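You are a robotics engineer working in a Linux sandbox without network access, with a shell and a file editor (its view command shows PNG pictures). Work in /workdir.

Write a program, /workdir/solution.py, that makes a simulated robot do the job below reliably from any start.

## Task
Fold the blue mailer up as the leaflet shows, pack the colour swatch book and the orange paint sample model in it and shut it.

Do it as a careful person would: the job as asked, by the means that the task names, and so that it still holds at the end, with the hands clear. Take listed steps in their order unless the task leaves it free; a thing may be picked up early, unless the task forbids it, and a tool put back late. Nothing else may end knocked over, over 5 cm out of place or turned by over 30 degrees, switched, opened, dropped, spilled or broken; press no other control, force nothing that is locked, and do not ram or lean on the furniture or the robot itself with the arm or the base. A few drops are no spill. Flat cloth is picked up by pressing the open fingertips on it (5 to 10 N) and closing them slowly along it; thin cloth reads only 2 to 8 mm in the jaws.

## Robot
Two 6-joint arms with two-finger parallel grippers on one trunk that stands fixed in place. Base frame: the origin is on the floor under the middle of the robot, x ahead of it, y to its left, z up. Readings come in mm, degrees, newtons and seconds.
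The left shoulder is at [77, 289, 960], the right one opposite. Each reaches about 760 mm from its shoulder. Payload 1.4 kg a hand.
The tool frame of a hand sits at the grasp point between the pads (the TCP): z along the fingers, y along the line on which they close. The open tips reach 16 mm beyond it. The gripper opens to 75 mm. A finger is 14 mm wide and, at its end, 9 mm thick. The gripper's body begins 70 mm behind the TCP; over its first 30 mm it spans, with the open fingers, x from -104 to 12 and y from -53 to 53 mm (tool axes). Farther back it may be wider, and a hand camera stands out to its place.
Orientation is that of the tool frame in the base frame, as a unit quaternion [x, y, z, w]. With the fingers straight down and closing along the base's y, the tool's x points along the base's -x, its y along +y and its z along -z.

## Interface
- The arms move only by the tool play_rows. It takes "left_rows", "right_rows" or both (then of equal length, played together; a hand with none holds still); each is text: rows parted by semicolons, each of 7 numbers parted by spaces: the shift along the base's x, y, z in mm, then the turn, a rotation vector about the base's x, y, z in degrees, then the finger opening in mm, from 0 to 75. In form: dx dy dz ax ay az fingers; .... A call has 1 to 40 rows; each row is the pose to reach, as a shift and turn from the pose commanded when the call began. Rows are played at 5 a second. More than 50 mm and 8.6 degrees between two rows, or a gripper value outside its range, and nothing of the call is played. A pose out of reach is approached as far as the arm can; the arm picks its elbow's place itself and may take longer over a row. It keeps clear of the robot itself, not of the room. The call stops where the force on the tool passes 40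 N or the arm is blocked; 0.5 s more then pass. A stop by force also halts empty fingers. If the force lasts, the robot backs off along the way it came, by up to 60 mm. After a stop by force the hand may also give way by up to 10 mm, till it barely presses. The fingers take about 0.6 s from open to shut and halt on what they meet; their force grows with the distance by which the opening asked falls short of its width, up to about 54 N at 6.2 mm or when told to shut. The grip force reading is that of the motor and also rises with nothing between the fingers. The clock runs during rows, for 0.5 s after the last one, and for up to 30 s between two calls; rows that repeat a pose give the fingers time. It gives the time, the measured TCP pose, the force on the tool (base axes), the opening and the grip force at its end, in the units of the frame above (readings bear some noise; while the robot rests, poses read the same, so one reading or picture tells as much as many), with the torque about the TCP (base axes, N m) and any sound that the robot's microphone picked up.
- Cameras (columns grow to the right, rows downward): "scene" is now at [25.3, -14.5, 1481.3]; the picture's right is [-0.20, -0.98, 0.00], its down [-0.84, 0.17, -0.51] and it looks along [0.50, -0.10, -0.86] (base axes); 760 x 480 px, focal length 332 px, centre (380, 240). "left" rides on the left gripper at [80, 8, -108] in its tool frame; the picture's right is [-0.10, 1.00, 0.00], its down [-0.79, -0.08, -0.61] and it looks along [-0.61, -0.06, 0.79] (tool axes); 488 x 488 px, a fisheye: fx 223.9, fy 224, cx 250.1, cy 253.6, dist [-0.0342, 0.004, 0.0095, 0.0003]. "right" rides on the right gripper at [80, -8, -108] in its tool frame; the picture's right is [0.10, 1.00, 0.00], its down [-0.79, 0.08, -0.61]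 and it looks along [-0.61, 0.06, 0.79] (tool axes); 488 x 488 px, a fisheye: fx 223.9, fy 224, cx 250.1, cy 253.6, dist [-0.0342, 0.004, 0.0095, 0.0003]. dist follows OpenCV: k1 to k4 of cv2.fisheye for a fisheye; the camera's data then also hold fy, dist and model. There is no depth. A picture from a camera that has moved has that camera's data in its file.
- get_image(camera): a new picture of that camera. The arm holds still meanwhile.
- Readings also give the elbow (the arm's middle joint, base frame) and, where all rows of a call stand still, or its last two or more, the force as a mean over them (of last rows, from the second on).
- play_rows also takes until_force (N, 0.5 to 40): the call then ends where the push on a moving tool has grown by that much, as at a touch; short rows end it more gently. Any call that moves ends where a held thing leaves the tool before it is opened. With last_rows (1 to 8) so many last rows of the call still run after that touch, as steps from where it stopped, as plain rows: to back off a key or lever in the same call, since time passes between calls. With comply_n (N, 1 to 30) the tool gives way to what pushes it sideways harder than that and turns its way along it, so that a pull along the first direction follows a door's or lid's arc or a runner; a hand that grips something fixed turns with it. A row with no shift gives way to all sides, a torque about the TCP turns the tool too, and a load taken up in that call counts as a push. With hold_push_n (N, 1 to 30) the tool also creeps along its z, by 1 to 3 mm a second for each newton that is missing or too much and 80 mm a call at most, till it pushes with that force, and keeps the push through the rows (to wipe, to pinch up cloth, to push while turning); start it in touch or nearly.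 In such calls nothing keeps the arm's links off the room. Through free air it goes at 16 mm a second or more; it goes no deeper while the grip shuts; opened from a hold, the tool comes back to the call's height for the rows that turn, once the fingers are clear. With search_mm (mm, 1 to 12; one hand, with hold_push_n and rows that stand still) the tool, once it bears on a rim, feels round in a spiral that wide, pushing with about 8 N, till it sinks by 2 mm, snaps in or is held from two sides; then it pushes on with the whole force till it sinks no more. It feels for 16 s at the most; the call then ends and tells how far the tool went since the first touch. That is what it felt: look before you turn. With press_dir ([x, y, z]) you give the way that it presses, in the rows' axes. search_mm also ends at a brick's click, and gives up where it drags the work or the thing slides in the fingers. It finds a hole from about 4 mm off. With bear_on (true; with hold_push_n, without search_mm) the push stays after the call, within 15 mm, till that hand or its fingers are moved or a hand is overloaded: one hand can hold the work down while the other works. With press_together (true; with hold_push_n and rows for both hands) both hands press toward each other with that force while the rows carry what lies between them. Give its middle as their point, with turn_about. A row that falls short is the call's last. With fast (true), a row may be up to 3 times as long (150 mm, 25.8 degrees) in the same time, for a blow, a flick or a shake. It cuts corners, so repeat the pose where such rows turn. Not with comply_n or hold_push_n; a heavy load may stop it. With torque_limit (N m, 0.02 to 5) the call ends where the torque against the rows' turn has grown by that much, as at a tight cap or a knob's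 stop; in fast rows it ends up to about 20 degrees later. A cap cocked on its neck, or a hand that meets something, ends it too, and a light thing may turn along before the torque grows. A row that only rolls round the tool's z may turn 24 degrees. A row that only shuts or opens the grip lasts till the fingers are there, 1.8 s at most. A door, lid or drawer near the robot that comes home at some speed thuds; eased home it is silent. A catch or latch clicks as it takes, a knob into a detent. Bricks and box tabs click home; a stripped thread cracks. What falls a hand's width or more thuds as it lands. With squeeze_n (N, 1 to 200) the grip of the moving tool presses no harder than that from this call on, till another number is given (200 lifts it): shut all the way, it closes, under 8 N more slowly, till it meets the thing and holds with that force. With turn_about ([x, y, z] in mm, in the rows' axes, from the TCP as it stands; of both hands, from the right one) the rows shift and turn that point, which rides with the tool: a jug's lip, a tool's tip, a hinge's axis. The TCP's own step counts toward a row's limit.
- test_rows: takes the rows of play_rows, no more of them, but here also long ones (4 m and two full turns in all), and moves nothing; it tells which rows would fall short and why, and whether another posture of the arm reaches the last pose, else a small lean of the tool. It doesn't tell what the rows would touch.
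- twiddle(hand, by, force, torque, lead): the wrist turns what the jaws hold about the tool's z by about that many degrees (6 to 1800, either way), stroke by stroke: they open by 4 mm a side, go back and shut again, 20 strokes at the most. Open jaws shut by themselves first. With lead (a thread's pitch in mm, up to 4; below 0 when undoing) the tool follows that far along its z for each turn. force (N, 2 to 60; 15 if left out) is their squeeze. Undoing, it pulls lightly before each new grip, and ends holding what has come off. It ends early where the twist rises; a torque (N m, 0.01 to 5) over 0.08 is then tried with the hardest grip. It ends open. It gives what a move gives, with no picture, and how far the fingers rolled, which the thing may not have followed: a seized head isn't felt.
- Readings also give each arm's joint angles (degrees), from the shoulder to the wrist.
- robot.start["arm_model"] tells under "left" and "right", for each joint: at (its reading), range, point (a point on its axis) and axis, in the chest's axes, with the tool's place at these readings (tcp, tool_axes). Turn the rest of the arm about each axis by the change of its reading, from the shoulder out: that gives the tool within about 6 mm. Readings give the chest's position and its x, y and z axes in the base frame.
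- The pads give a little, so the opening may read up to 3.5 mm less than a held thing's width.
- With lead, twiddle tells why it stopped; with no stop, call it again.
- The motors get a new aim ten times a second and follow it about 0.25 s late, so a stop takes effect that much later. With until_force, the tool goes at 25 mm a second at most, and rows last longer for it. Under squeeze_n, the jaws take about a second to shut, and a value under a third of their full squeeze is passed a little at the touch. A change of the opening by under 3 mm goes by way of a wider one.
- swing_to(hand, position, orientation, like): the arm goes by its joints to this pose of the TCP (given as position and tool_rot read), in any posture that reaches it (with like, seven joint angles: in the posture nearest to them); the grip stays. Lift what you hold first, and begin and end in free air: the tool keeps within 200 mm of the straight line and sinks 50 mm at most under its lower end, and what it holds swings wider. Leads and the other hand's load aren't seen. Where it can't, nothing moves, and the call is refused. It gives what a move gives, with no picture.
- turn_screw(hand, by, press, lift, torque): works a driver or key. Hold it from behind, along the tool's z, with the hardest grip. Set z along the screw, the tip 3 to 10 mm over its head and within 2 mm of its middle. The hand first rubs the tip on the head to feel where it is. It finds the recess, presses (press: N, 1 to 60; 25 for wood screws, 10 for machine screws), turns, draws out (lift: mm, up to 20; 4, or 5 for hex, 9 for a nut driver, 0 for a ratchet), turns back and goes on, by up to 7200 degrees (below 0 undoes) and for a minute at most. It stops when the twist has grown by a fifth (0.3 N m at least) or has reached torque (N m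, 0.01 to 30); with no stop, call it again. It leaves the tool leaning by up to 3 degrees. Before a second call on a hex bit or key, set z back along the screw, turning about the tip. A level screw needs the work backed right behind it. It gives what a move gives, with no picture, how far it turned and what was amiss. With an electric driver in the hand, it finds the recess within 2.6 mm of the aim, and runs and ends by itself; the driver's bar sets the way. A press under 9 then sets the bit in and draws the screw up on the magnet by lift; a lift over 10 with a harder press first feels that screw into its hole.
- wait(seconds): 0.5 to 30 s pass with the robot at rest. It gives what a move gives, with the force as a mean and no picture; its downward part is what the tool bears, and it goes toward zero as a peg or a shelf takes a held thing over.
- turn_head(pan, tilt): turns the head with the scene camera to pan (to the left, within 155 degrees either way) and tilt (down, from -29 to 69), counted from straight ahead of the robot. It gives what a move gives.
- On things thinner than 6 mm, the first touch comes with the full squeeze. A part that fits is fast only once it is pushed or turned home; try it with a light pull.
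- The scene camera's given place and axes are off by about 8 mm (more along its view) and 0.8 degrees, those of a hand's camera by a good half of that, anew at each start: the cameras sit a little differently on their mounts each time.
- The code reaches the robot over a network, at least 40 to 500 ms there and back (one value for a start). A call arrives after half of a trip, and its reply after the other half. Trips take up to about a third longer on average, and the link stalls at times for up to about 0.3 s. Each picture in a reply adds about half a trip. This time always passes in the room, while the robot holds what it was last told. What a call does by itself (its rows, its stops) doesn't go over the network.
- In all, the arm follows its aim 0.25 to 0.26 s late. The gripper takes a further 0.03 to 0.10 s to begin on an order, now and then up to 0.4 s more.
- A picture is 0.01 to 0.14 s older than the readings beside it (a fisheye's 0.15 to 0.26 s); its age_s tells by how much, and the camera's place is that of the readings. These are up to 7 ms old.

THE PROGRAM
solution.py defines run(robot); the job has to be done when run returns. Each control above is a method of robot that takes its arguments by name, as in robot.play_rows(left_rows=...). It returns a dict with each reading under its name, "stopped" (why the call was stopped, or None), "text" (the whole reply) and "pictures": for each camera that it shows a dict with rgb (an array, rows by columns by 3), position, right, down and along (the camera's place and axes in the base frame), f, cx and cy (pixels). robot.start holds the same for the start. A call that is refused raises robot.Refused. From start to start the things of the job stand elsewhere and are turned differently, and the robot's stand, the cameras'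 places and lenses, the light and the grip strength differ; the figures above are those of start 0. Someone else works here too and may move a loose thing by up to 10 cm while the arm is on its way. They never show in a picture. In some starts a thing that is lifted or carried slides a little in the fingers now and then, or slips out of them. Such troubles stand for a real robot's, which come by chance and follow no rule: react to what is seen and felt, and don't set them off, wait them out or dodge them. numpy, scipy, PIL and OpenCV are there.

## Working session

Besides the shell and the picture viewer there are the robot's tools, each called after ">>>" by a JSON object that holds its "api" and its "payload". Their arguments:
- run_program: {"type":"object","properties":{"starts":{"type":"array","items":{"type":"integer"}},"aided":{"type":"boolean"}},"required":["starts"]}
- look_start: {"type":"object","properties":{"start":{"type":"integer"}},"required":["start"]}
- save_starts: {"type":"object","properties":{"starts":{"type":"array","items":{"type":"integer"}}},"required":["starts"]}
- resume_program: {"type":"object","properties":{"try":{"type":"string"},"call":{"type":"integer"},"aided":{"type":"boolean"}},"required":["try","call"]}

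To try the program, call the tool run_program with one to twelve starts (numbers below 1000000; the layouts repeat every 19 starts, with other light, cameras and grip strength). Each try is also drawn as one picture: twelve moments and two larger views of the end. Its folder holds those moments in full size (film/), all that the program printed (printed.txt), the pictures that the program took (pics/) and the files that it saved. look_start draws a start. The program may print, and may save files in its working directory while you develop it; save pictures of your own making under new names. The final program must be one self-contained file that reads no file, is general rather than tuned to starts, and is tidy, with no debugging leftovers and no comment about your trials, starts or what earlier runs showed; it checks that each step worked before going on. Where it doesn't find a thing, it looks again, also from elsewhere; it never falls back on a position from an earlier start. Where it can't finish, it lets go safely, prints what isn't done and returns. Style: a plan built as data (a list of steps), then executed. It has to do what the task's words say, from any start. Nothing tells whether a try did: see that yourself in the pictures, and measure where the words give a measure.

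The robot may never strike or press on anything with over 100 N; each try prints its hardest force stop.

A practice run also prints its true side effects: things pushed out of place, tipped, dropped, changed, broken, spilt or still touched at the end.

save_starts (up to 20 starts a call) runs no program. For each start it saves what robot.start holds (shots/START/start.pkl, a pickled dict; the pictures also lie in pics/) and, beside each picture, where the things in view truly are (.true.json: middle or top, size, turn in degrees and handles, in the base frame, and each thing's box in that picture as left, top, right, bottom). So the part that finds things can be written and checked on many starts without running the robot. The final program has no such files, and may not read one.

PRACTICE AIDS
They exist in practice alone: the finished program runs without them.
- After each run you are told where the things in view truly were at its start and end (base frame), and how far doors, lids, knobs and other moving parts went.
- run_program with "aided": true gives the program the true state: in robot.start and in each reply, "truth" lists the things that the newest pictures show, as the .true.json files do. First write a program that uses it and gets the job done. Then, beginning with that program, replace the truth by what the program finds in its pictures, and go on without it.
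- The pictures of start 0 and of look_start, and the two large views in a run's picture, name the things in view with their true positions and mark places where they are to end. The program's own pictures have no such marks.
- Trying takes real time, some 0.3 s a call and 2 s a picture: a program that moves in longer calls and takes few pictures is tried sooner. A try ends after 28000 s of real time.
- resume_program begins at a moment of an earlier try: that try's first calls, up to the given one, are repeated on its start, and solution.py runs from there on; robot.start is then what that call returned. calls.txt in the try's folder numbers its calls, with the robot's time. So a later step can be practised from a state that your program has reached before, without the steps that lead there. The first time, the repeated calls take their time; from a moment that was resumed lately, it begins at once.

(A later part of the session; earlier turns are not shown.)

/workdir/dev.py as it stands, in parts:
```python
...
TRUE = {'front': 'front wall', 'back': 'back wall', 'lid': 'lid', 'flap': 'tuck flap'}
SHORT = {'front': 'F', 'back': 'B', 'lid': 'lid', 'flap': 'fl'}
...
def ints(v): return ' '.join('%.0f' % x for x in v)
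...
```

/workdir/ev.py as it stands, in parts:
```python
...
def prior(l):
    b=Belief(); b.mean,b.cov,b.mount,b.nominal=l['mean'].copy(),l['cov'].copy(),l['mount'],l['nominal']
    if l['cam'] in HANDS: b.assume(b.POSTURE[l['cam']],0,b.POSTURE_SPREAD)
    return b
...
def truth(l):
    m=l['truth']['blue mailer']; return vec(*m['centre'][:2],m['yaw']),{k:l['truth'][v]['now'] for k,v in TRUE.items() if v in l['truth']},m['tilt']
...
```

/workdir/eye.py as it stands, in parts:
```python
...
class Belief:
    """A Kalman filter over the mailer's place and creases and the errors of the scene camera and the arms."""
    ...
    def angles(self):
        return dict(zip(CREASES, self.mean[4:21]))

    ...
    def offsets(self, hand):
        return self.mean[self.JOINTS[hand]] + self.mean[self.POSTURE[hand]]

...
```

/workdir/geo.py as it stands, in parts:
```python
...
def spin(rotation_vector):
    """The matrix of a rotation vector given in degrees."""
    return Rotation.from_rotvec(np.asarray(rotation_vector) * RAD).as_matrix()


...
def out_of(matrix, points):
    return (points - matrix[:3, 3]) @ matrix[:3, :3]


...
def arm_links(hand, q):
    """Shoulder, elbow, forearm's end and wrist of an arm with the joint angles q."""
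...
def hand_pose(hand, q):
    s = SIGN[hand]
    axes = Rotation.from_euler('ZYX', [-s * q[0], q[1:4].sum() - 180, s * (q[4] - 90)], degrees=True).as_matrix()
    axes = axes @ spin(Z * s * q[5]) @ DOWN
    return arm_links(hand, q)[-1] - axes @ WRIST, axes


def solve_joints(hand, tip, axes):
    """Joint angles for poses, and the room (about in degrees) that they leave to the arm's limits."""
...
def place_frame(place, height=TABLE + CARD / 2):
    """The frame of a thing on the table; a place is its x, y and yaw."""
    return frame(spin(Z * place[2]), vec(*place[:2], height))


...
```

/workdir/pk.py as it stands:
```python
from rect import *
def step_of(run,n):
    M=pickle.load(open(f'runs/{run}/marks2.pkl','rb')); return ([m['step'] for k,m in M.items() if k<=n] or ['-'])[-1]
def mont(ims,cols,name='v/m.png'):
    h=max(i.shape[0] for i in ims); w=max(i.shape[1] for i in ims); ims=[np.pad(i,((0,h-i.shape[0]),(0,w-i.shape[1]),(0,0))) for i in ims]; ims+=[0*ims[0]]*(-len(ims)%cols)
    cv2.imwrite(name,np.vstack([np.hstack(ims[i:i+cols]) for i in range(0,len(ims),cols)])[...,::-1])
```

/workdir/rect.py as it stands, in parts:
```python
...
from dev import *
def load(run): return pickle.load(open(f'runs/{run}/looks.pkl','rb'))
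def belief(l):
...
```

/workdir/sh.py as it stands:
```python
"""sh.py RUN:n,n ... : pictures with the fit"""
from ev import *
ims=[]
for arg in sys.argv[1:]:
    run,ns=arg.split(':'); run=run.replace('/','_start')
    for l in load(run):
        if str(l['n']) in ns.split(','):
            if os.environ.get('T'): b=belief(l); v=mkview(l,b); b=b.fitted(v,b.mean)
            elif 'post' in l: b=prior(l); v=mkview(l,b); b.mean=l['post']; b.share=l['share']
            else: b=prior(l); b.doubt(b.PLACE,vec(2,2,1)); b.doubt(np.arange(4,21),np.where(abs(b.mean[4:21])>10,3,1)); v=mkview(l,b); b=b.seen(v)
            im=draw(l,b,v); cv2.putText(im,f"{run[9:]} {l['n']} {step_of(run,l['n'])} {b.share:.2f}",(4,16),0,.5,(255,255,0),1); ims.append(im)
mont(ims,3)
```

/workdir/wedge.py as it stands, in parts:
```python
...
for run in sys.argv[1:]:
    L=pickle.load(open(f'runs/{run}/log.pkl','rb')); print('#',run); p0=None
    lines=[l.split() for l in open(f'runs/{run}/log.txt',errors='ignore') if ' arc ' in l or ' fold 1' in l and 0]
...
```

```bash
cd /workdir; export OMP_NUM_THREADS=1 OPENBLAS_NUM_THREADS=1; set -f; ./lg 040 96,110 '== front'; python3 - <<'E'
import pickle
for r in (96,110):
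    L=pickle.load(open(f'runs/040_start{r}/looks.pkl','rb')); print(r,[(l['n'],l['cam'][0],round(l.get('share',-1),2)) for l in L])
E
```

```text
# 040_start96
89 == front wall err[-7 -1 y0] | 
96 look left 0.99 [-2 0 -1] lfe~0/-13 rfe~0/-13
97 pinch l[-56 -56 27] F[-1 0 0] op2 err[-3 7 y0] | lfe=-3
99 look right 0.93 [-2 1 2] rfe~0/-13
108 press l[-26 -19 1] F[0 -1 13] op0 err[-3 9 y1] z1 t1 | F=76 B=11 lid=8 lfe=-9
117 back held r[47 19 162] F[2 1 0] op0 err[-3 9 y1] | B=102
120 look right 0.93 [5 -2 -1] lfe~0/-9 rfe~0/-13
120 -- back wall err[-1 10 y0] | B=53 lid=1
123 look scene 0.87 [0] lfe~0/-9 rfe~0/-13
123 == back wall err[-6 5 y0] | 
126 look right 0.98 [-2 0 0] rfe~0/-13
127 pinch r[36 141 122] F[2 0 0] op2 err[-6 5 y0] | 
TROUBLE ['set_back:392', 'settle:175', 'pinch:270']
back wall upright: the right camera does not find the mailer where it should be
134 BEFORE err[-4 -37 y-9] | F=75 B=53 lfe=-9 rfe=-13
138 look scene 0.87 [0] rfe~0/-13
138 AFTER err[-6 5 y0] | F=75 B=53 lfe=-9 rfe=-13 at 403 285 -139 site 190 618 342 -160
139 look scene 0.87 [0] rfe~0/-13
141 look right 0.98 [-1 1 0] rfe~0/-13
142 pinch r[37 140 121] F[3 0 0] op2 err[-7 5 y0] | 
TROUBLE ['set_back:392', 'settle:175', 'pinch:270']
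back wall upright: the right camera does not find the mailer where it should be
149 BEFORE err[-3 -35 y-10] | F=75 B=53 lfe=-9 rfe=-13
153 look scene 0.86 [0] rfe~0/-13
153 AFTER err[-7 4 y-1] | F=75 B=53 lfe=-9 rfe=-13 at 396 284 -139 site 190 618 342 -160
154 look scene 0.86 [0] rfe~0/-13
156 look right 0.98 [-1 1 0] rfe~0/-13
157 pinch r[37 139 121] F[3 0 0] op2 err[-6 4 y-1] | 
TROUBLE ['set_back:392', 'settle:175', 'pinch:270']
back wall upright: the right camera does not find the mailer where it should be
164 BEFORE err[-4 -33 y-7] | F=75 B=53 lfe=-9 rfe=-13
168 look scene 0.88 [0] rfe~0/-13
168 AFTER err[-7 4 y0] | F=75 B=53 lfe=-9 rfe=-13 at 381 317 -145 site 190 618 342 -160
169 look scene 0.88 [0] rfe~0/-13
171 look right 0.98 [-1 1 0] rfe~0/-13
172 pinch r[36 140 120] F[2 1 0] op3 err[-7 4 y0] | 
TROUBLE ['set_back:392', 'settle:175', 'pinch:270']
back wall upright: the right camera does not find the mailer where it should be
179 BEFORE err[-6 -38 y-8] | F=75 B=53 lfe=-9 rfe=-13
183 look scene 0.87 [0] rfe~0/-13
183 AFTER err[-6 5 y0] | F=75 B=53 lfe=-9 rfe=-13 at 385 288 -133 site 190 618 342 -160
184 look scene 0.87 [0] rfe~0/-13
186 look right 0.98 [0 1 0] rfe~0/-13
187 pinch r[37 140 121] F[0 0 1] op2 err[-6 5 y0] | 
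TROUBLE ['set_back:392', 'settle:175', 'pinch:270']
back wall upright: the right camera does not find the mailer where it should be
194 == back wall upright err[-4 -34 y-9] | 
GAVE UP back wall upright
198 END err[-4 -34 y-9] | F=75 B=53 lfe=-9 rfe=-13 col[330 288 11 y-171 t0] ora[315 363 12 y-166 t0]
t 380.3 {}
marks survey:1 front wall:16 back wall:90 back wall upright:124 end:195
# 040_start110
111 == front wall err[-2 4 y1] z2 t1 | 
118 look left 0.98 [2 1 -1] lfe~0/-13 rfe~1/-13
119 pinch l[-56 -57 26] F[0 0 1] op2 err[-4 -4 y1] | F=79 lfe=-4
122 look right 0.93 [3 10 2] rfe~0/-13
131 press l[-27 -16 1] F[1 0 14] op0 err[3 0 y2] | F=74 B=9 lid=7 lfe=-9
140 back held r[45 19 163] F[2 2 0] op0 err[3 1 y3] | B=101
143 look right 0.87 [3 -6 -1] lfe~0/-9 rfe~0/-12
143 -- back wall err[3 -2 y2] | B=53 lid=1
146 look scene 0.85 [0] lfe~0/-9 rfe~1/-12
146 == back wall err[-3 -6 y1] | 
149 look right 0.95 [-4 4 1] lfe~0/-9 rfe~0/-12
150 pinch r[52 140 125] F[0 0 0] op2 err[-4 -8 y2] z2 t1 | 
TROUBLE ['set_back:392', 'settle:175', 'pinch:270']
back wall upright: the right camera does not find the mailer where it should be
157 BEFORE err[-3 -41 y-10] | F=74 B=53 lfe=-9 rfe=-12
161 look scene 0.85 [0] lfe~0/-9 rfe~1/-12
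161 AFTER err[-5 -5 y1] | F=74 B=53 lfe=-9 rfe=-12 at 413 348 -125 site 186 602 302 0
162 look scene 0.86 [0] lfe~0/-9 rfe~1/-12
164 look right 0.91 [-3 1 0] lfe~0/-9 rfe~1/-12
165 pinch r[55 140 126] F[3 0 1] op2 err[-6 -7 y3] z1 t1 | 
TROUBLE ['set_back:392', 'settle:175', 'pinch:270']
back wall upright: the right camera does not find the mailer where it should be
172 BEFORE err[-13 -43 y-6] | F=74 B=53 lfe=-9 rfe=-12
176 look scene 0.96 [0] lfe~0/-9 rfe~1/-12
176 AFTER err[-6 -6 y1] | F=74 B=53 lfe=-9 rfe=-12 at 413 364 -122 site 186 602 302 0
177 look scene 0.97 [0] lfe~0/-9 rfe~1/-12
179 look right 0.96 [-3 0 0] rfe~1/-12
180 pinch r[55 139 123] F[2 -1 0] op2 err[-7 -8 y2] | 
TROUBLE ['set_back:392', 'settle:175', 'pinch:270']
back wall upright: the right camera does not find the mailer where it should be
187 BEFORE err[-14 -42 y-5] | F=74 B=53 lfe=-9 rfe=-12
191 look scene 0.98 [0] rfe~1/-12
191 AFTER err[-8 -6 y2] | F=74 B=53 lfe=-9 rfe=-12 at 409 360 -119 site 186 602 302 0
192 look scene 0.98 [0] rfe~1/-12
194 look right 0.93 [-2 0 1] rfe~1/-12
195 pinch r[54 139 124] F[3 -1 1] op2 err[-8 -7 y2] | 
TROUBLE ['set_back:392', 'settle:175', 'pinch:270']
back wall upright: the right camera does not find the mailer where it should be
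202 BEFORE err[-8 -42 y-8] | F=74 B=53 lfe=-9 rfe=-12
206 look scene 0.89 [0] rfe~1/-12
206 AFTER err[-6 -8 y1] | F=74 B=53 lfe=-9 rfe=-12 at 406 384 -129 site 186 602 302 0
207 look scene 0.89 [0] rfe~1/-12
209 look right 0.97 [-1 1 -1] rfe~1/-12
210 pinch r[56 140 123] F[2 0 1] op2 err[-6 -8 y2] | 
TROUBLE ['set_back:392', 'settle:175', 'pinch:270']
back wall upright: the right camera does not find the mailer where it should be
217 == back wall upright err[-13 -44 y-6] | 
GAVE UP back wall upright
221 END err[-13 -44 y-6] | F=74 B=53 lfe=-9 rfe=-12 col[401 121 11 y-130 t0] ora[341 167 12 y-125 t0]
t 494.8 {'take:282 scoop:248': 8, 'take:282 scoop:259': 10, 'take:282 scoop:260': 10, 'take:282 scoop:262': 8}
marks survey:1 front wall:17 back wall:112 back wall upright:147 end:218
22:16
96 [(4, 's', np.float64(0.98)), (6, 's', -1), (8, 's', -1), (10, 'r', np.float64(0.97)), (13, 'l', np.float64(0.98)), (15, 's', np.float64(0.99)), (18, 'l', np.float64(0.98)), (31, 'l', np.float64(0.96)), (33, 'l', np.float64(0.98)), (47, 'l', np.float64(0.95)), (50, 'l', np.float64(0.98)), (57, 's', -1), (64, 's', np.float64(0.98)), (65, 's', np.float64(0.98)), (67, 'l', np.float64(0.98)), (77, 'l', np.float64(0.97)), (79, 'l', np.float64(0.98)), (89, 's', np.float64(0.91)), (96, 'l', np.float64(0.99)), (99, 'r', np.float64(0.93)), (120, 'r', np.float64(0.93)), (123, 's', np.float64(0.87)), (126, 'r', np.float64(0.98)), (134, 'r', -1), (135, 's', -1), (138, 's', np.float64(0.87)), (139, 's', np.float64(0.87)), (141, 'r', np.float64(0.98)), (149, 'r', -1), (150, 's', -1), (153, 's', np.float64(0.86)), (154, 's', np.float64(0.86)), (156, 'r', np.float64(0.98)), (164, 'r', -1), (165, 's', -1), (168, 's', np.float64(0.88)), (169, 's', np.float64(0.88)), (171, 'r', np.float64(0.98)), (179, 'r',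 -1), (180, 's', -1), (183, 's', np.float64(0.87)), (184, 's', np.float64(0.87)), (186, 'r', np.float64(0.98)), (194, 'r', -1), (198, 's', -1)]
110 [(5, 's', np.float64(0.99)), (7, 's', -1), (9, 's', -1), (11, 'r', np.float64(0.99)), (14, 'l', np.float64(0.99)), (16, 's', np.float64(0.99)), (19, 'l', np.float64(0.95)), (28, 's', np.float64(0.96)), (30, 'l', np.float64(0.93)), (39, 's', np.float64(0.93)), (41, 'l', np.float64(0.95)), (50, 's', np.float64(0.93)), (52, 'l', np.float64(0.95)), (61, 's', np.float64(0.98)), (63, 'l', np.float64(0.95)), (72, 's', np.float64(0.98)), (74, 'l', np.float64(0.94)), (83, 's', np.float64(0.98)), (85, 'l', np.float64(0.95)), (98, 'l', np.float64(0.95)), (100, 'l', np.float64(0.9)), (111, 's', np.float64(0.73)), (118, 'l', np.float64(0.98)), (122, 'r', np.float64(0.93)), (143, 'r', np.float64(0.87)), (146, 's', np.float64(0.85)), (149, 'r', np.float64(0.95)), (157, 'r', -1), (158, 's', -1), (161, 's', np.float64(0.85)), (162, 's', np.float64(0.86)), (164, 'r', np.float64(0.91)), (172, 'r', -1), (173, 's', -1), (176, 's', np.float64(0.96)), (177, 's', np.float64(0.97)), (179, 'r', np.float64(0.96)), (187, 'r', -1), (188, 's', -1), (191, 's', np.float64(0.98)), (192, 's', np.float64(0.98)), (194, 'r', np.float64(0.93)), (202, 'r', -1), (203, 's', -1), (206, 's', np.float64(0.89)), (207, 's', np.float64(0.89)), (209, 'r', np.float64(0.97)), (217, 'r', -1), (221, 's', -1)]
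```

```bash
cd /workdir; export OMP_NUM_THREADS=1 OPENBLAS_NUM_THREADS=1; python3 - <<'E'
import pickle, numpy as np
np.set_printoptions(precision=0,suppress=True)
L=pickle.load(open('runs/040_start96/log.pkl','rb'))
for n,(c,k,r) in enumerate(L,1):
    if 124<=n<=135:
        t={x['name']:x for x in r.get('truth',[])}; m=t.get('blue mailer')
        rows=k.get('right_rows','') or k.get('left_rows','')
        print(n,c,[a for a in k],len(rows.split(';')),rows.split(';')[-1],r.get('right_position'),r.get('right_opening'),r.get('right_force'),m and (m['centre'],m['yaw'],m['tilt']), [ (a[12:],round(b['now'])) for a,b in t.items() if a.endswith(('back wall','lid'))], r.get('stopped'))
E
python3 sh.py 040/96:126,134,135
```

```text
124 wait ['seconds'] 1  [279.5, -404.2, 945.8] 0.0 [0.9, -0.2, -0.2] ([407.0, 285.0, 741.0], -140.0, 0) [('back wall', 53), ('lid', 1)] None
125 play_rows ['right_rows'] 24 161.00 481.93 -15.95 40.79 -36.67 48.18 44.00 [437.9, 75.6, 929.3] 44.4 [-0.8, -1.7, 0.1] ([407.0, 285.0, 741.0], -140.0, 0) [('lid', 1), ('back wall', 53)] None
126 get_image ['camera'] 1  None None None ([407.0, 285.0, 741.0], -140.0, 0) [('lid', 1), ('back wall', 53)] None
127 play_rows ['right_rows'] 7 19.68 71.46 -57.20 0.21 0.98 -0.50 0.00 [459.6, 146.5, 877.0] 2.1 [-1.5, -1.1, 0.0] ([407.0, 285.0, 741.0], -140.0, 0) [('lid', 1), ('back wall', 53)] None
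128 play_rows ['right_rows'] 7 -42.13 50.37 28.27 -19.56 -16.43 -0.47 0.00 [417.1, 199.4, 907.1] 2.1 [-0.1, -1.5, -0.2] ([405.0, 293.0, 742.0], -141.0, 1) [('lid', 4), ('back wall', 75)] None
129 play_rows ['right_rows'] 10 46.62 -25.60 -0.15 -0.20 -0.31 9.63 0.00 [460.9, 174.7, 907.6] 2.1 [-1.5, -1.3, -0.1] ([426.0, 266.0, 743.0], -130.0, 1) [('lid', 5), ('back wall', 72)] None
130 play_rows ['right_rows'] 3 -1.89 2.29 -0.00 0.00 0.00 0.13 0.00 [459.7, 176.4, 907.2] 2.1 [0.0, 0.3, 0.6] ([427.0, 266.0, 743.0], -130.0, 1) [('lid', 5), ('back wall', 73)] None
131 play_rows ['right_rows'] 4 -1.20 1.71 -0.00 0.00 0.00 0.17 30.00 [460.8, 175.9, 904.3] 29.8 [0.3, 0.7, 0.6] ([412.0, 284.0, 742.0], -134.0, 0) [('lid', 2), ('back wall', 65)] None
132 play_rows ['right_rows'] 3 -30.32 -55.11 68.23 -0.02 -0.03 -0.00 30.00 [428.6, 124.1, 970.8] 29.8 [2.7, 2.2, 1.0] ([403.0, 285.0, 741.0], -139.0, 0) [('lid', 1), ('back wall', 53)] None
133 play_rows ['right_rows'] 17 -46.64 -41.94 -47.18 25.00 -20.75 -5.68 44.00 [383.6, 78.9, 919.9] 43.4 [1.0, 0.5, 0.4] ([403.0, 285.0, 741.0], -139.0, 0) [('lid', 1), ('back wall', 53)] None
134 get_image ['camera'] 1  None None None ([403.0, 285.0, 741.0], -139.0, 0) [('lid', 1), ('back wall', 53)] None
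135 get_image ['camera'] 1  None None None ([403.0, 285.0, 741.0], -139.0, 0) [('lid', 1), ('back wall', 53)] None
```

View /workdir/v/m.png

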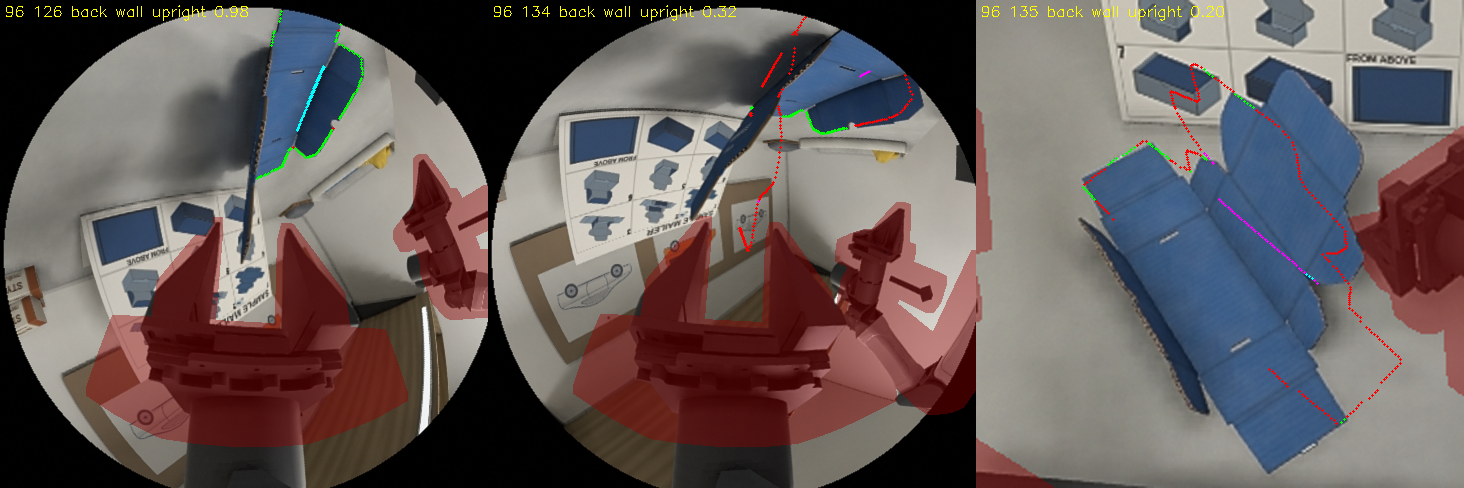

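```bash
cd /workdir; export OMP_NUM_THREADS=1 OPENBLAS_NUM_THREADS=1; cat > body.py <<'E'
import pickle,glob,re,sys
from job import *
np.set_printoptions(precision=0,suppress=True,linewidth=200)
for f in sorted(glob.glob('runs/0[34]*_start*/log.pkl')):
    L=pickle.load(open(f,'rb')); seen=0
    for n,(c,k,r) in enumerate(L,1):
        s=next((r[a] for a in r if 'out of reach' in a),None)
        if s and 'body' in s and seen<2:
            seen+=1
            hand='left' if 'left_rows' in k else 'right'
            print(f[5:-8],n,hand,s[:150])
            for h in HANDS:
                ax=Rotation.from_quat(r[h+'_tool_rot']).as_matrix(); tip=np.array(r[h+'_position'])+TIP*ax[:,2]; q,room=solve_joints(h,tip,ax)
                print('   ',h,tip,'q',q,'room %.0f'%room,'links',*arm_links(h,q)[1:],'cam',tip+ax@vec(80,0,-136),'body',tip+ax@vec(-90,0,-101))
E
timeout 200 python3 body.py
```

```text
035_start26 208 left row 14 (row 14: the arm would meet the robot's body; short by 8.0 mm and 2.0 degrees)
    left [375. 275. 768.] q [  7.  14. 144.  -6.  95.   6.] room 18 links [ 142.  291. 1217.] [ 291.  274. 1013.] [326. 270. 948.] cam [239. 270. 848.] body [405. 273. 899.]
    right [446. 146. 907.] q [ 35.  44.  92. -22.  32. -25.] room 30 links [ 226. -184. 1151.] [ 402.  -61. 1018.] [458. -22. 989.] cam [465.  -2. 858.] body [ 446.   66. 1016.]
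035_start26 211 left row 1 (row 1: the arm would meet the robot's body; short by 27.0 mm and 0.0 degrees)
    left [375. 275. 765.] q [  7.  14. 144.  -7.  95.   7.] room 18 links [ 145.  290. 1216.] [ 290.  274. 1010.] [325. 269. 945.] cam [239. 269. 845.] body [405. 273. 897.]
    right [447. 147. 907.] q [ 35.  44.  92. -22.  32. -26.] room 30 links [ 226. -184. 1151.] [ 402.  -61. 1018.] [457. -22. 989.] cam [468.  -2. 858.] body [ 444.   67. 1016.]
035_start27 187 left row 14 (row 14: the arm would meet the robot's body; short by 11.0 mm and 2.0 degrees)
    left [374. 252. 770.] q [ 11.  13. 144.  -6.  97.  12.] room 17 links [ 139.  284. 1217.] [ 287.  255. 1015.] [322. 248. 950.] cam [237. 245. 849.] body [402. 252. 902.]
    right [450. 136. 899.] q [ 34.  43.  93. -19.  33. -32.] room 31 links [ 225. -188. 1154.] [ 402.  -67. 1019.] [456. -30. 986.] cam [474. -14. 856.] body [ 442.   59. 1010.]
035_start27 190 left row 1 (row 1: the arm would meet the robot's body; short by 27.0 mm and 0.0 degrees)
    left [374. 249. 767.] q [ 11.  14. 144.  -7.  97.  13.] room 17 links [ 142.  284. 1216.] [ 288.  255. 1012.] [323. 248. 947.] cam [238. 243. 846.] body [403. 251. 899.]
    right [451. 136. 898.] q [ 34.  43.  93. -19.  33. -34.] room 31 links [ 225. -187. 1154.] [ 401.  -67. 1019.] [455. -30. 985.] cam [476. -13. 856.] body [ 440.   59. 1009.]
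036_start24 212 right row 2 (row 2: the arm would meet the robot's body; short by 8.0 mm and 0.0 degrees)
    left [269. 399. 926.] q [-26.   1. 112.  67.  89.  -0.] room 21 links [  84.  312. 1224.] [ 307.  421. 1182.] [ 307.  421. 1108.] cam [ 196.  366. 1062.] body [ 349.  440. 1027.]
    right [ 227. -354.  984.] q [-14. -52. 135.  58.  94.   1.] room 30 links [-121. -255. 1124.] [ 108. -312. 1212.] [ 153. -323. 1154.] cam [  87. -307. 1040.] body [ 235. -351. 1119.]
036_start24 220 right row 2 (row 2: the arm would meet the robot's body; short by 34.0 mm and 0.0 degrees)
    left [269. 399. 926.] q [-26.   1. 112.  67.  89.  -0.] room 21 links [  84.  312. 1224.] [ 307.  421. 1182.] [ 307.  421. 1108.] cam [ 196.  366. 1062.] body [ 349.  440. 1027.]
    right [ 195. -364.  972.] q [-33. -51. 135.  65.  81. -12.] room 23 links [ -95. -199. 1126.] [ 103. -328. 1212.] [ 136. -349. 1149.] cam [  61. -322. 1043.] body [ 214. -374. 1105.]
036_start27 177 left row 13 (row 13: the arm would meet the robot's body; short by 10.0 mm and 2.0 degrees)
    left [358. 274. 767.] q [  7.  12. 146.  -4.  96.  12.] room 12 links [ 132.  291. 1219.] [ 281.  273. 1016.] [314. 269. 950.] cam [226. 258. 851.] body [392. 278. 898.]
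    right [449. 162. 896.] q [ 36.  49.  81. -10.  29. -34.] room 27 links [ 237. -172. 1134.] [ 420.  -40. 1021.] [472.  -2. 984.] cam [484.  14. 853.] body [ 451.   86. 1008.]
036_start27 180 left row 1 (row 1: the arm would meet the robot's body; short by 25.0 mm and 0.0 degrees)
    left [334. 275. 749.] q [  7.  14. 147.  -3.  96.  12.] room 6 links [ 145.  290. 1216.] [ 280.  273. 1003.] [307. 270. 934.] cam [209. 260. 845.] body [379. 279. 876.]
    right [445. 163. 896.] q [ 36.  49.  81.  -9.  29. -34.] room 27 links [ 237. -171. 1133.] [ 420.  -38. 1022.] [472.  -1. 984.] cam [482.  15. 853.] body [ 450.   87. 1008.]
037_start24 344 right row 3 (row 3: the arm would meet the robot's body; short by 5.0 mm and 0.0 degrees)
    left [272. 400. 925.] q [-25.   2. 111.  67.  89.  -1.] room 21 links [  87.  313. 1224.] [ 311.  419. 1182.] [ 311.  419. 1108.] cam [ 199.  367. 1061.] body [ 354.  438. 1027.]
    right [273. 234. 834.] q [ 67.  48.  73.  24.  80. -28.] room 29 links [ 143. -102. 1138.] [ 237.  121. 1066.] [ 254.  161. 1005.] cam [277.  89. 896.] body [252. 246. 967.]
037_start61 314 right row 2 (row 2: the arm would meet the robot's body; short by 8.0 mm and 0.0 degrees)
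    left [274. 400. 930.] q [-25.   3. 110.  68.  90.  -2.] room 20 links [  89.  314. 1224.] [ 315.  419. 1186.] [ 315.  419. 1112.] cam [ 201.  369. 1066.] body [ 357.  436. 1030.]
    right [197. 187. 850.] q [ 73.  34.  90.  24.  79. -27.] room 14 links [ 111. -139. 1178.] [ 181.   86. 1090.] [ 193.  123. 1027.] cam [217.  48. 921.] body [181. 205. 984.]
038_start36 517 left row 2 (row 2: the arm would meet the robot's body; short by 6.0 mm and 4.0 degrees)
    left [232.  -8. 847.] q [ 70.  13. 121.  25. 107.  -5.] room 8 links [  87.  226. 1217.] [ 161.   20. 1093.] [ 171.   -5. 1024.] cam [159.  97. 940.] body [213. -66. 967.]
    right [ 277. -399.  927.] q [-25.   1. 112.  65.  90.  -1.] room 23 links [  82. -310. 1224.] [ 309. -414. 1184.] [ 311. -415. 1111.] cam [ 199. -366. 1060.] body [ 356. -434. 1031.]
040_start103 349 left row 17 (row 17: the arm would meet the robot's body; short by 8.0 mm and 3.0 degrees)
    left [156. 341. 930.] q [-23. -29. 134.  75.  88.  -6.] room 13 links [ -40.  257. 1190.] [ 192.  357. 1187.] [ 193.  357. 1113.] cam [  76.  319. 1065.] body [ 239.  370. 1033.]
    right [ 279. -406.  934.] q [-25.   1. 110.  67.  91.  -3.] room 21 links [  84. -311. 1224.] [ 311. -415. 1192.] [ 314. -416. 1118.] cam [ 200. -373. 1067.] body [ 359. -435. 1038.]
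040_start108 109 left row 21 (row 21: the arm would meet the robot's body; short by 2.0 mm and 5.0 degrees)
    left [224. 302. 820.] q [-22.   0. 144.  41.  68. -13.] room 10 links [  79.  308. 1224.] [ 258.  382. 1062.] [253. 379. 988.] cam [134. 339. 944.] body [304. 357. 914.]
    right [ 287. -395.  931.] q [-25.   1. 110.  65.  88.   3.] room 23 links [  84. -311. 1224.] [ 311. -415. 1189.] [ 314. -417. 1116.] cam [ 207. -360. 1063.] body [ 361. -437. 1037.]
040_start109 420 left row 5 (row 5: the arm would meet the robot's body; short by 9.0 mm and 0.0 degrees)
    left [163. 343. 930.] q [-25. -28. 133.  73.  89.  -1.] room 15 links [ -33.  257. 1194.] [ 196.  363. 1187.] [ 198.  363. 1113.] cam [  86.  313. 1064.] body [ 242.  381. 1033.]
    right [ 260. -401.  929.] q [-28.   2. 111.  69.  88.  -3.] room 19 links [  86. -314. 1224.] [ 307. -429. 1183.] [ 304. -428. 1109.] cam [ 191. -373. 1067.] body [ 344. -444. 1026.]
040_start109 444 left row 5 (row 5: the arm would meet the robot's body; short by 7.0 mm and 0.0 degrees)
    left [162. 343. 931.] q [-25. -28. 133.  74.  89.  -1.] room 14 links [ -35.  257. 1193.] [ 194.  361. 1188.] [ 196.  362. 1114.] cam [  84.  312. 1065.] body [ 241.  380. 1034.]
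    right [ 264. -400.  934.] q [-27.   2. 110.  70.  89.  -2.] room 18 links [  87. -313. 1224.] [ 310. -426. 1188.] [ 307. -425. 1114.] cam [ 194. -371. 1072.] body [ 347. -441. 1031.]
```

```bash
cd /workdir; export OMP_NUM_THREADS=1 OPENBLAS_NUM_THREADS=1; set -f; ./lg 040 108 '== left outer' | head -40; ./lg 040 109 '== back wall up' | head -90
```

```text
# 040_start108
228 == left outer wall err[-11 0 y1] | 
237 pinch r[54 85 151] F[1 -3 1] op2 err[-15 1 y1] | 
240 upright l[-207 -16 34] F[0 0 0] op0 err[-12 -1 y2] | B=88
253 roll 90 l[-77 -11 65] F[0 -1 2] op65 err[-11 -1 y1] | lfe=88 lo=83 lt=91 li=10
261 roll 160 l[-78 -10 22] F[0 1 4] op22 err[-9 1 y1] | lo=89 li=76
262 closed l[-85 -12 21] F[-1 -5 14] op9 err[-9 1 y1] z1 t1 | lid=5 lbe=90 lt=76 li=104
263 SOUND heard: click
264 stroke l[-88 -27 10] F[-2 0 16] op11 err[-9 1 y0] | F=84 fl=-4 lt=86 li=94
267 -- left inner wall err[-10 -4 y2] | B=86 fl=0
268 == left inner wall err[-11 -1 y2] | 
280 pinch l[-35 69 147] F[0 -1 0] op0 err[74 -38 y22] z52 t88 | B=88 lid=1
TROUBLE ['fold_ear:413', 'settle:175', 'pinch:274']
right back ear: the left hand missed the lid panel
280 BEFORE err[74 -38 y22] z52 t88 | F=84 B=88 lfe=89 lbe=89 lo=90 lt=85 li=94 rfe=-9
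right back ear: the mailer is not to be found
296 BEFORE err[74 -38 y22] z52 t88 | F=84 B=88 lfe=89 lbe=89 lo=90 lt=85 li=94 rfe=-9
right back ear: the mailer is not to be found
309 BEFORE err[74 -38 y22] z52 t88 | F=84 B=88 lfe=89 lbe=89 lo=90 lt=85 li=94 rfe=-9
right back ear: the mailer is not to be found
322 BEFORE err[74 -38 y22] z52 t88 | F=84 B=88 lfe=89 lbe=89 lo=90 lt=85 li=94 rfe=-9
right back ear: the mailer is not to be found
335 == right back ear err[74 -38 y22] z52 t88 | 
GAVE UP right back ear
338 END err[74 -38 y22] z52 t88 | F=84 B=88 lfe=89 lbe=89 lo=90 lt=85 li=94 rfe=-9 col[271 -114 11 y-97 t0] ora[195 -106 12 y-92 t0]
t 682.9 {'settle:175 pinch:272': 13, 'settle:166 carry:325': 8, 'settle:175 pinch:269': 4, 'roll_side:477': 14, 'roll_side:479': 14}
marks survey:1 front wall:16 back wall:104 back wall upright:146 lback ear:157 lfront ear:180 louter wall:210 linner wall:229 rback ear:269 end:336
22:18
# 040_start109
154 == back wall upright err[1 11 y-1] | 
159 look left 0.75 [7 1 4] F~87/75 rfe~1/-11
171 ear held l[-58 27 32] F[-1 0 -1] op0 err[5 5 y0] | lbe=146
176 look left 0.72 [-1 -1 -4] F~87/75 rfe~1/-11
176 -- left back ear err[3 14 y-1] | B=76 lbe=86
177 look scene 0.75 [0] F~88/75 rfe~1/-11
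177 == left back ear err[3 9 y-1] | 
185 look right 0.68 [4 -8 4] F~88/75 rfe~1/-11
186 pinch r[57 -51 28] F[3 -1 0] op3 err[8 8 y-1] | F=86 rfe=-4
202 ear held l[-58 -23 29] F[0 1 0] op0 err[6 7 y-1] | lfe=146
206 -- left front ear err[6 9 y-1] | lfe=86
207 == left front ear err[5 8 y0] | 
223 side up l[-91 -12 100] F[-2 1 -1] op0 err[1 8 y0] | lfe=90 lbe=90 lo=90 lt=8 li=4 ro=3
225 -- left outer wall err[3 8 y0] | lfe=86 lbe=86 lo=39 lt=4 li=1
226 == left outer wall err[5 7 y-1] | 
235 pinch r[54 84 146] F[1 -2 0] op2 err[4 9 y-1] | rfe=-8
238 upright l[-213 -21 28] F[1 0 0] op0 err[3 7 y-1] | B=91
251 look left 0.67 [-3 12 1] lo~91/48
251 roll 90 l[-77 -2 65] F[0 0 0] op65 err[3 5 y-1] | B=80 lid=11 lo=48 lt=17 li=4 lw=8
257 roll 160 l[-79 -12 22] F[0 0 0] op22 err[2 5 y0] | 
258 closed l[-85 -29 10] F[0 0 2] op2 err[2 3 y0] | lfe=91 lo=36
260 stroke l[-87 -16 26] F[-2 -10 29] op2 z5 t5 | lid=16 lw=-2
263 stroke l[-88 -18 21] F[-2 -7 21] op3 err[0 4 y-1] z2 t2 | F=90 B=85 lid=6 lbe=81
266 stroke l[-87 -20 18] F[-3 -4 18] op2 err[0 4 y-1] | F=93 B=74 lid=17 lbe=74 lo=25 lw=4
269 look left 0.72 [2 5 1] lid~3/16 lo~86/25 lt~87/17 li~93/4
269 -- left inner wall err[6 4 y-1] | F=87 lfe=86
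270 look scene 0.76 [0] B~86/75 lid~3/16 lo~85/25 lt~87/17 li~93/4
270 == left inner wall err[5 6 y0] | 
TROUBLE ['fold_ear:413', 'settle:175', 'pinch:270']
right back ear: the left camera does not find the mailer where it should be
279 BEFORE err[6 10 y-5] | F=87 B=82 lid=6 lfe=86 lbe=74 lo=25 lt=17 li=4 lw=4 rfe=-8
283 look scene 0.85 [0] lo~89/25 lt~87/17 li~93/4
283 AFTER err[8 8 y-1] | F=87 B=82 lid=6 lfe=86 lbe=74 lo=25 lt=17 li=4 lw=4 rfe=-8 at 353 227 -76 site 294 714 474 -96
284 look scene 0.84 [0] lo~90/25 lt~87/17 li~93/4
286 look left 0.57 [-3 -4 2] lo~90/25 lt~87/17 li~93/4
287 pinch l[-35 60 150] F[0 0 2] op2 err[4 6 y0] | 
291 look right 0.74 [5 3 -1] lo~89/25 lt~86/17 li~93/4
303 ear held r[55 30 35] F[2 -1 0] op0 err[8 2 y-3] | rbe=150
308 look right 0.74 [-2 -3 0] lo~90/25 lt~86/17 li~92/4
308 -- right back ear err[9 3 y-2] | rbe=89
309 look scene 0.80 [0] lo~92/25 lt~85/17 li~92/4
309 == right back ear err[11 4 y-1] | 
313 look right 0.80 [2 3 0] lo~94/25 lt~85/17 li~92/4
325 ear held r[59 -21 34] F[1 -1 1] op0 err[12 2 y-1] | F=78 rfe=138
329 look right 0.76 [-4 -3 0] lo~94/25 lt~84/17 li~92/4
329 -- right front ear err[10 2 y-1] | rfe=81
330 look scene 0.79 [0] lo~92/25 lt~84/17 li~91/4
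330 == right front ear err[11 4 y0] | 
333 look right 0.72 [0 -2 2] lo~91/25 lt~83/17 li~91/4
346 side up r[91 -14 101] F[2 -2 -1] op0 err[11 0 y-1] z1 t1 | B=79 lid=10 rfe=90 ro=90 rt=5 ri=4
348 look right 0.72 [1 4 0] lo~91/25 lt~83/17 li~91/4
348 -- right outer wall err[10 0 y-1] | rfe=81 ro=41 rt=1 ri=1
349 look scene 0.81 [0] lo~90/25 lt~83/17 li~90/4
349 == right outer wall err[10 6 y-1] | 
355 look right 0.70 [2 -9 1] F~67/77 lo~90/26 lt~83/17 li~91/4
355 upright r[218 -18 32] F[-1 -1 1] op0 err[12 5 y-1] | B=86 lid=7
368 look right 0.67 [-6 -6 -1] lo~91/26 lt~82/17 li~91/4
368 roll 90 r[67 -16 66] F[1 -1 3] op64 err[9 2 y-1] | rfe=88 ro=86 rt=80 ri=19
374 roll 160 r[77 -9 30] F[-2 1 4] op22 err[9 2 y-1] | ro=89 rt=69 ri=93
375 closed r[84 -13 17] F[-3 2 11] op8 err[9 2 y-1] | rt=63 ri=117
377 stroke r[86 -21 8] F[-1 1 15] op9 err[10 1 y-1] | 
380 stroke r[85 -21 19] F[1 -2 18] op9 err[10 1 y-1] | F=80 rt=66
383 stroke r[86 -22 15] F[-2 1 18] op9 err[10 1 y-1] | 
386 look right 0.58 [-4 1 0] lo~91/26 lt~82/17 li~91/4 ro~84/52 rt~87/43 ri~93/69
386 -- right inner wall err[7 1 y-1] | rfe=81 ro=52 rt=43 ri=69
387 look scene 0.66 [0] lo~89/26 lt~82/17 li~91/4 ro~84/52 rt~87/43 ri~93/69
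387 == right inner wall err[6 1 y-1] | 
396 look scene 0.73 [0] lo~90/25 lt~82/17 li~91/4 ro~84/52 rt~87/42 ri~93/69
398 item 0.73 [ 10. -14. -4.] err[9 2 y-1] | B=82
402 down l[352 59 13] F[2 2 5] op64 err[9 2 y-1] | 
404 picked l[349 61 97] F[5 3 1] op35 err[9 2 y-1] | 
406 look left 0.62 [-5 0 1] lo~92/25 lt~82/17 li~91/4 ro~85/52 rt~87/42 ri~93/69
410 SET l[0 -5 10] F[1 -1 0] op35 err[5 1 y-1] | F=81 B=78 lid=5 lfe=86 lbe=74 lo=25 lt=17 li=4 lw=4 rfe=81 rbe=89 ro=52 rt=42 ri=69 col[-9 -2 12 y1 t5] ora[353 -18 12 y
412 -- swatch book err[5 1 y-1] | 
413 look scene 0.73 [0] lo~89/25 lt~82/17 li~91/4 ro~86/52 rt~87/42 ri~93/69
415 == swatch book err[8 2 y-1] | col[-8 -2 10 y1 t0] ora[353 -18 12 y16 t0]
419 look scene 0.71 [0] lo~89/25 lt~82/17 li~91/4 ro~86/52 rt~87/42 ri~93/69
TROUBLE ['pack:529', 'pick:492', 'travel:235']
paint sample: the left arm fell short in row 5 (row 5: the arm would meet the robot's body; short by 9.0 mm and 0.0 degrees)
420 BEFORE err[8 2 y-1] | F=81 B=78 lid=5 lfe=86 lbe=74 lo=25 lt=17 li=4 lw=4 rfe=81 rbe=89 ro=52 rt=42 ri=69
427 look scene 0.91 [0] F~93/81
427 AFTER err[10 3 y-1] | F=81 B=78 lid=5 lfe=86 lbe=74 lo=25 lt=17 li=4 lw=4 rfe=81 rbe=89 ro=52 rt=42 ri=69 at 376 226 -77 site 294 714 474 -96
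428 look scene 0.90 [0] F~92/81
443 look scene 0.91 [0] F~93/81
TROUBLE ['pack:529', 'pick:492', 'travel:235']
paint sample: the left arm fell short in row 5 (row 5: the arm would meet the robot's body; short by 7.0 mm and 0.0 degrees)
444 BEFORE err[9 4 y-1] | F=81 B=78 lid=5 lfe=86 lbe=74 lo=25 lt=17 li=4 lw=4 rfe=81 rbe=89 ro=52 rt=42 ri=69
449 look scene 0.91 [0] F~93/81 rfe~28/81
449 AFTER err[9 4 y-1] | F=81 B=78 lid=5 lfe=86 lbe=74 lo=25 lt=17 li=4 lw=4 rfe=81 rbe=89 ro=52 rt=42 ri=69 at 376 226 -77 site 294 714 474 -96
```

```bash
cd /workdir; export OMP_NUM_THREADS=1 OPENBLAS_NUM_THREADS=1; cat > tr.py <<'E'
"""tr.py RUN/START a b : the truth call by call"""
import pickle,sys
from dev import *
run=sys.argv[1].replace('/','_start'); a,b=map(int,sys.argv[2:4]); L=pickle.load(open(f'runs/{run}/log.pkl','rb')); T={}; said={}
M=pickle.load(open(f'runs/{run}/looks.pkl','rb'))
for n,(c,k,r) in enumerate(L,1):
    for t in r.get('truth') or []: T[t['name'].replace('blue mailer ','')]=t
    if a<=n<=b:
        m=T['blue mailer']; p=vec(*m['centre'][:2],m['yaw']); ang={s:T[v]['now'] for s,v in TRUE.items() if v in T}
        l=[l for l in M if l['n']<=n and 'post' in l][-1]; B=Belief(); B.mean=l['post']
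        out=f'{n} {c[:4]} {ints(p)} t{m["tilt"]}'
        for h in HANDS:
            if h+'_rows' in k or k.get('hand')==h:
                ax=Rotation.from_quat(r[h+'_tool_rot']).as_matrix(); q=solve_joints(h,r[h+'_position']+TIP*ax[:,2],ax)[0]+B.offsets(h); tip,ax=hand_pose(h,q)
                out+=f' {h[0]}[{ints(out_of(place_frame(p),tip))}] op{r[h+"_opening"]:.0f} F[{ints(spin(-Z*p[2])@r[h+"_force"])}]'
        ch={s:v for s,v in ang.items() if abs(v-said.get(s,0))>2}; said.update(ch)
        print(out,'|',' '.join(f'{SHORT[s]}={v:.0f}' for s,v in ch.items()))
E
python3 tr.py 040/109 234 252; python3 tr.py 040/108 268 281;  python3 sh.py 040/109:238,251 040/108:279
```

```text
234 get_ 386 221 -87 t0 | F=87 B=75 lfe=86 lbe=86 lo=39 lt=4 rfe=-8
235 play 384 222 -87 t0 r[49 75 146] op2 F[2 -2 -0] | B=78
236 play 385 222 -88 t0 r[51 42 146] op2 F[-1 2 6] | B=91
237 play 385 222 -88 t0 l[-216 -31 30] op0 F[1 -0 -0] | 
238 get_ 385 222 -88 t0 | 
239 play 385 222 -88 t0 l[-188 -22 31] op0 F[-2 3 -2] | 
240 play 385 222 -88 t0 l[-173 -21 59] op0 F[-2 3 -1] | lo=44
241 play 385 222 -88 t0 l[-158 -20 75] op0 F[-2 1 -1] | lo=54
242 play 385 222 -88 t0 l[-139 -20 86] op0 F[-2 2 0] | lo=65
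243 play 384 220 -87 t1 l[-140 -14 91] op0 F[-6 2 -1] | lid=2 lt=7 li=4
244 play 384 208 -85 t2 l[-142 -10 94] op0 F[-13 1 -1] | lo=62 li=7 rw=3
245 play 376 184 -85 t3 l[-136 -11 91] op0 F[-18 -2 -4] | B=74 lid=19 lo=54 lt=17 li=19 lw=20 rw=8
246 play 372 212 -89 t0 l[-14 -8 102] op0 F[-1 -2 -1] | B=79 lid=12 lo=49 li=4 lw=8 rw=0
247 play 374 214 -90 t0 l[-78 2 93] op51 F[1 -1 1] | 
248 play 374 214 -90 t0 l[-84 -5 83] op58 F[-1 -0 1] | 
249 play 374 214 -90 t0 l[-81 -6 71] op63 F[-1 2 1] | 
250 play 374 214 -90 t0 l[-78 -9 63] op65 F[-0 -0 0] | 
251 get_ 374 214 -90 t0 | 
252 play 374 214 -90 t0 l[-80 -17 54] op65 F[-1 1 0] | 
268 get_ 383 200 -78 t0 | F=84 B=86 lid=5 lfe=89 lbe=89 lo=90 lt=85 li=94 rfe=-9
269 wait 383 200 -78 t0 | 
270 swin 383 200 -78 t0 l[-78 -5 85] op30 F[0 -1 0] | 
271 play 383 200 -78 t0 l[-220 -68 193] op30 F[0 1 0] | 
272 play 383 203 -68 t0 r[68 46 154] op2 F[0 -4 1] | 
273 play 383 204 -68 t0 r[68 44 155] op2 F[1 3 1] | 
274 play 379 203 -69 t0 r[65 44 143] op30 F[-0 -1 0] | lid=1
275 play 379 203 -69 t0 r[160 42 175] op30 F[-2 -6 -0] | 
276 swin 379 203 -69 t0 r[160 43 175] op30 F[-0 -1 -0] | 
277 play 379 203 -69 t0 r[524 -315 188] op30 F[0 1 0] | 
278 play 379 203 -69 t0 l[-86 70 242] op44 F[-0 -1 -2] | 
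279 get_ 379 203 -69 t0 | 
280 play 373 109 -49 t88 l[-60 140 146] op0 F[0 0 0] | B=88
281 get_ 373 109 -49 t88 | 
```

View /workdir/v/m.png

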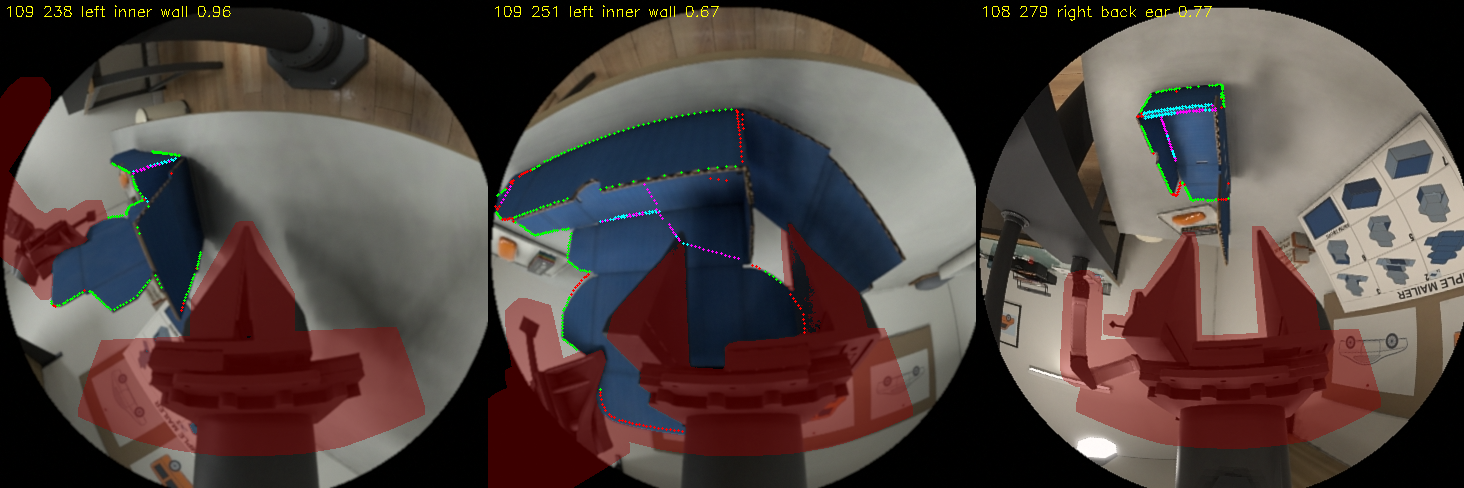

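```bash
cd /workdir; export OMP_NUM_THREADS=1 OPENBLAS_NUM_THREADS=1; python3 - <<'E'
from ev import *
for l in load('040_start108'):
    if l['n'] in (267,268,279):
        b=prior(l); print(l['n'],'prior',ints(b.place),{SHORT[k]:round(v) for k,v in b.angles.items()}); b.mean=l['post']; print(' post',ints(b.place),{SHORT[k]:round(v) for k,v in b.angles.items()}, truth(l)[0],{SHORT[k]:round(v) for k,v in truth(l)[1].items() if k in('back','lid','flap','left wing')})
        print(' off',b.offsets('left'),b.mean[b.POSTURE['left']])
L=pickle.load(open('runs/040_start108/log.pkl','rb'))
print(L[279][1]); print(L[279][2]['text'][:900])
E
```

```text
267 prior 390 191 -80 {'F': 87, 'B': 89, 'lid': 2, 'fl': -1, 'lfe': 87, 'lbe': 89, 'lo': 90, 'lt': 87, 'li': 93, 'lw': -1, 'rfe': 0, 'rbe': 1, 'ro': 1, 'rt': 0, 'ri': 0, 'rw': 2}
 post 389 191 -80 {'F': 83, 'B': 87, 'lid': 3, 'fl': -1, 'lfe': 87, 'lbe': 89, 'lo': 87, 'lt': 87, 'li': 93, 'lw': -1, 'rfe': 0, 'rbe': 1, 'ro': 1, 'rt': 0, 'ri': 0, 'rw': 2} [383. 200. -78.] {'B': 86, 'lid': 5, 'fl': 0, 'lw': 0}
 off [ 1.6 -0.4  0.  -1.8  0.9  1. ] [-0.1 -0.1 -0.3 -0.2  0.4 -0.1]
268 prior 389 191 -80 {'F': 83, 'B': 87, 'lid': 3, 'fl': -1, 'lfe': 87, 'lbe': 89, 'lo': 87, 'lt': 87, 'li': 93, 'lw': -1, 'rfe': 0, 'rbe': 1, 'ro': 1, 'rt': 0, 'ri': 0, 'rw': 2}
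 post 386 190 -80 {'F': 80, 'B': 88, 'lid': 3, 'fl': -1, 'lfe': 87, 'lbe': 89, 'lo': 88, 'lt': 87, 'li': 93, 'lw': 0, 'rfe': -1, 'rbe': 1, 'ro': 1, 'rt': 0, 'ri': 0, 'rw': 2} [383. 200. -78.] {'B': 86, 'lid': 5, 'fl': 0, 'lw': 0}
 off [ 1.7 -0.5  0.2 -1.8  0.8  1. ] [ 0.  -0.2 -0.2 -0.2  0.3 -0.1]
279 prior 383 194 -70 {'F': 80, 'B': 88, 'lid': -3, 'fl': -1, 'lfe': 87, 'lbe': 89, 'lo': 88, 'lt': 87, 'li': 93, 'lw': 0, 'rfe': -1, 'rbe': 1, 'ro': 1, 'rt': 0, 'ri': 0, 'rw': 2}
 post 385 192 -71 {'F': 84, 'B': 86, 'lid': -3, 'fl': -1, 'lfe': 87, 'lbe': 89, 'lo': 88, 'lt': 87, 'li': 93, 'lw': 0, 'rfe': -1, 'rbe': 1, 'ro': 1, 'rt': 0, 'ri': 0, 'rw': 2} [379. 203. -69.] {'B': 88, 'lid': 1, 'fl': 0, 'lw': 0}
 off [ 1.6 -0.5  0.2 -1.6  0.1  1. ] [-0.1 -0.1 -0.1 -0.  -0.4 -0. ]
{'left_rows': '15.87 -5.76 -14.94 -0.02 2.09 -1.39 40.00;18.49 -22.68 -42.26 0.07 2.10 -1.39 36.67;21.11 -39.61 -69.58 0.16 2.12 -1.39 33.33;23.73 -56.53 -96.89 0.25 2.14 -1.39 30.00;23.73 -56.53 -96.89 0.25 2.14 -1.39 0.00;23.73 -56.53 -96.89 0.25 2.14 -1.39 0.00;23.73 -56.53 -96.89 0.25 2.14 -1.39 0.00'}
t: 475.5
left_position: [433.1, 265.0, 898.6]
left_tool_rot: [0.539, 0.792, -0.216, 0.189]
left_force: [0.5, -0.2, 0.0]
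left_mean force: [-0.53, -0.04, -0.22]
left_torque: [-0.08, -0.07, -0.01]
left_opening: 0.2
left_finger_force: 44.0
left_joint angles: [-3.3, 24.8, 0.0, 93.8, 58.9, 56.8, -70.9]
left_elbow: [188.6, 307.3, 1199.7]
right_position: [286.6, -395.2, 946.1]
right_tool_rot: [0.231, 0.972, 0.018, 0.029]
right_force: [1.7, -1.1, -0.7]
right_mean force: [1.0, -0.28, 0.5]
right_torque: [0.03, 0.0, 0.05]
right_opening: 30.2
right_finger_force: 0.0
right_joint angles: [-24.9, 1.8, 0.0, 110.2, 65.2, 87.3, 1.9]
right_elbow: [84.1, -311.7, 1223.7]
left joints allow a turn about the tool's z of: [40.0, -200.0]
chest position: [0.1, 0.0, 960.0]
chest axes: [[1.0, 0.0, 0.0], [0.0, 1.0, 0.0], [0.0, 0.0, 1.0]]
head pan, tilt: [5.1, 60.1]
```

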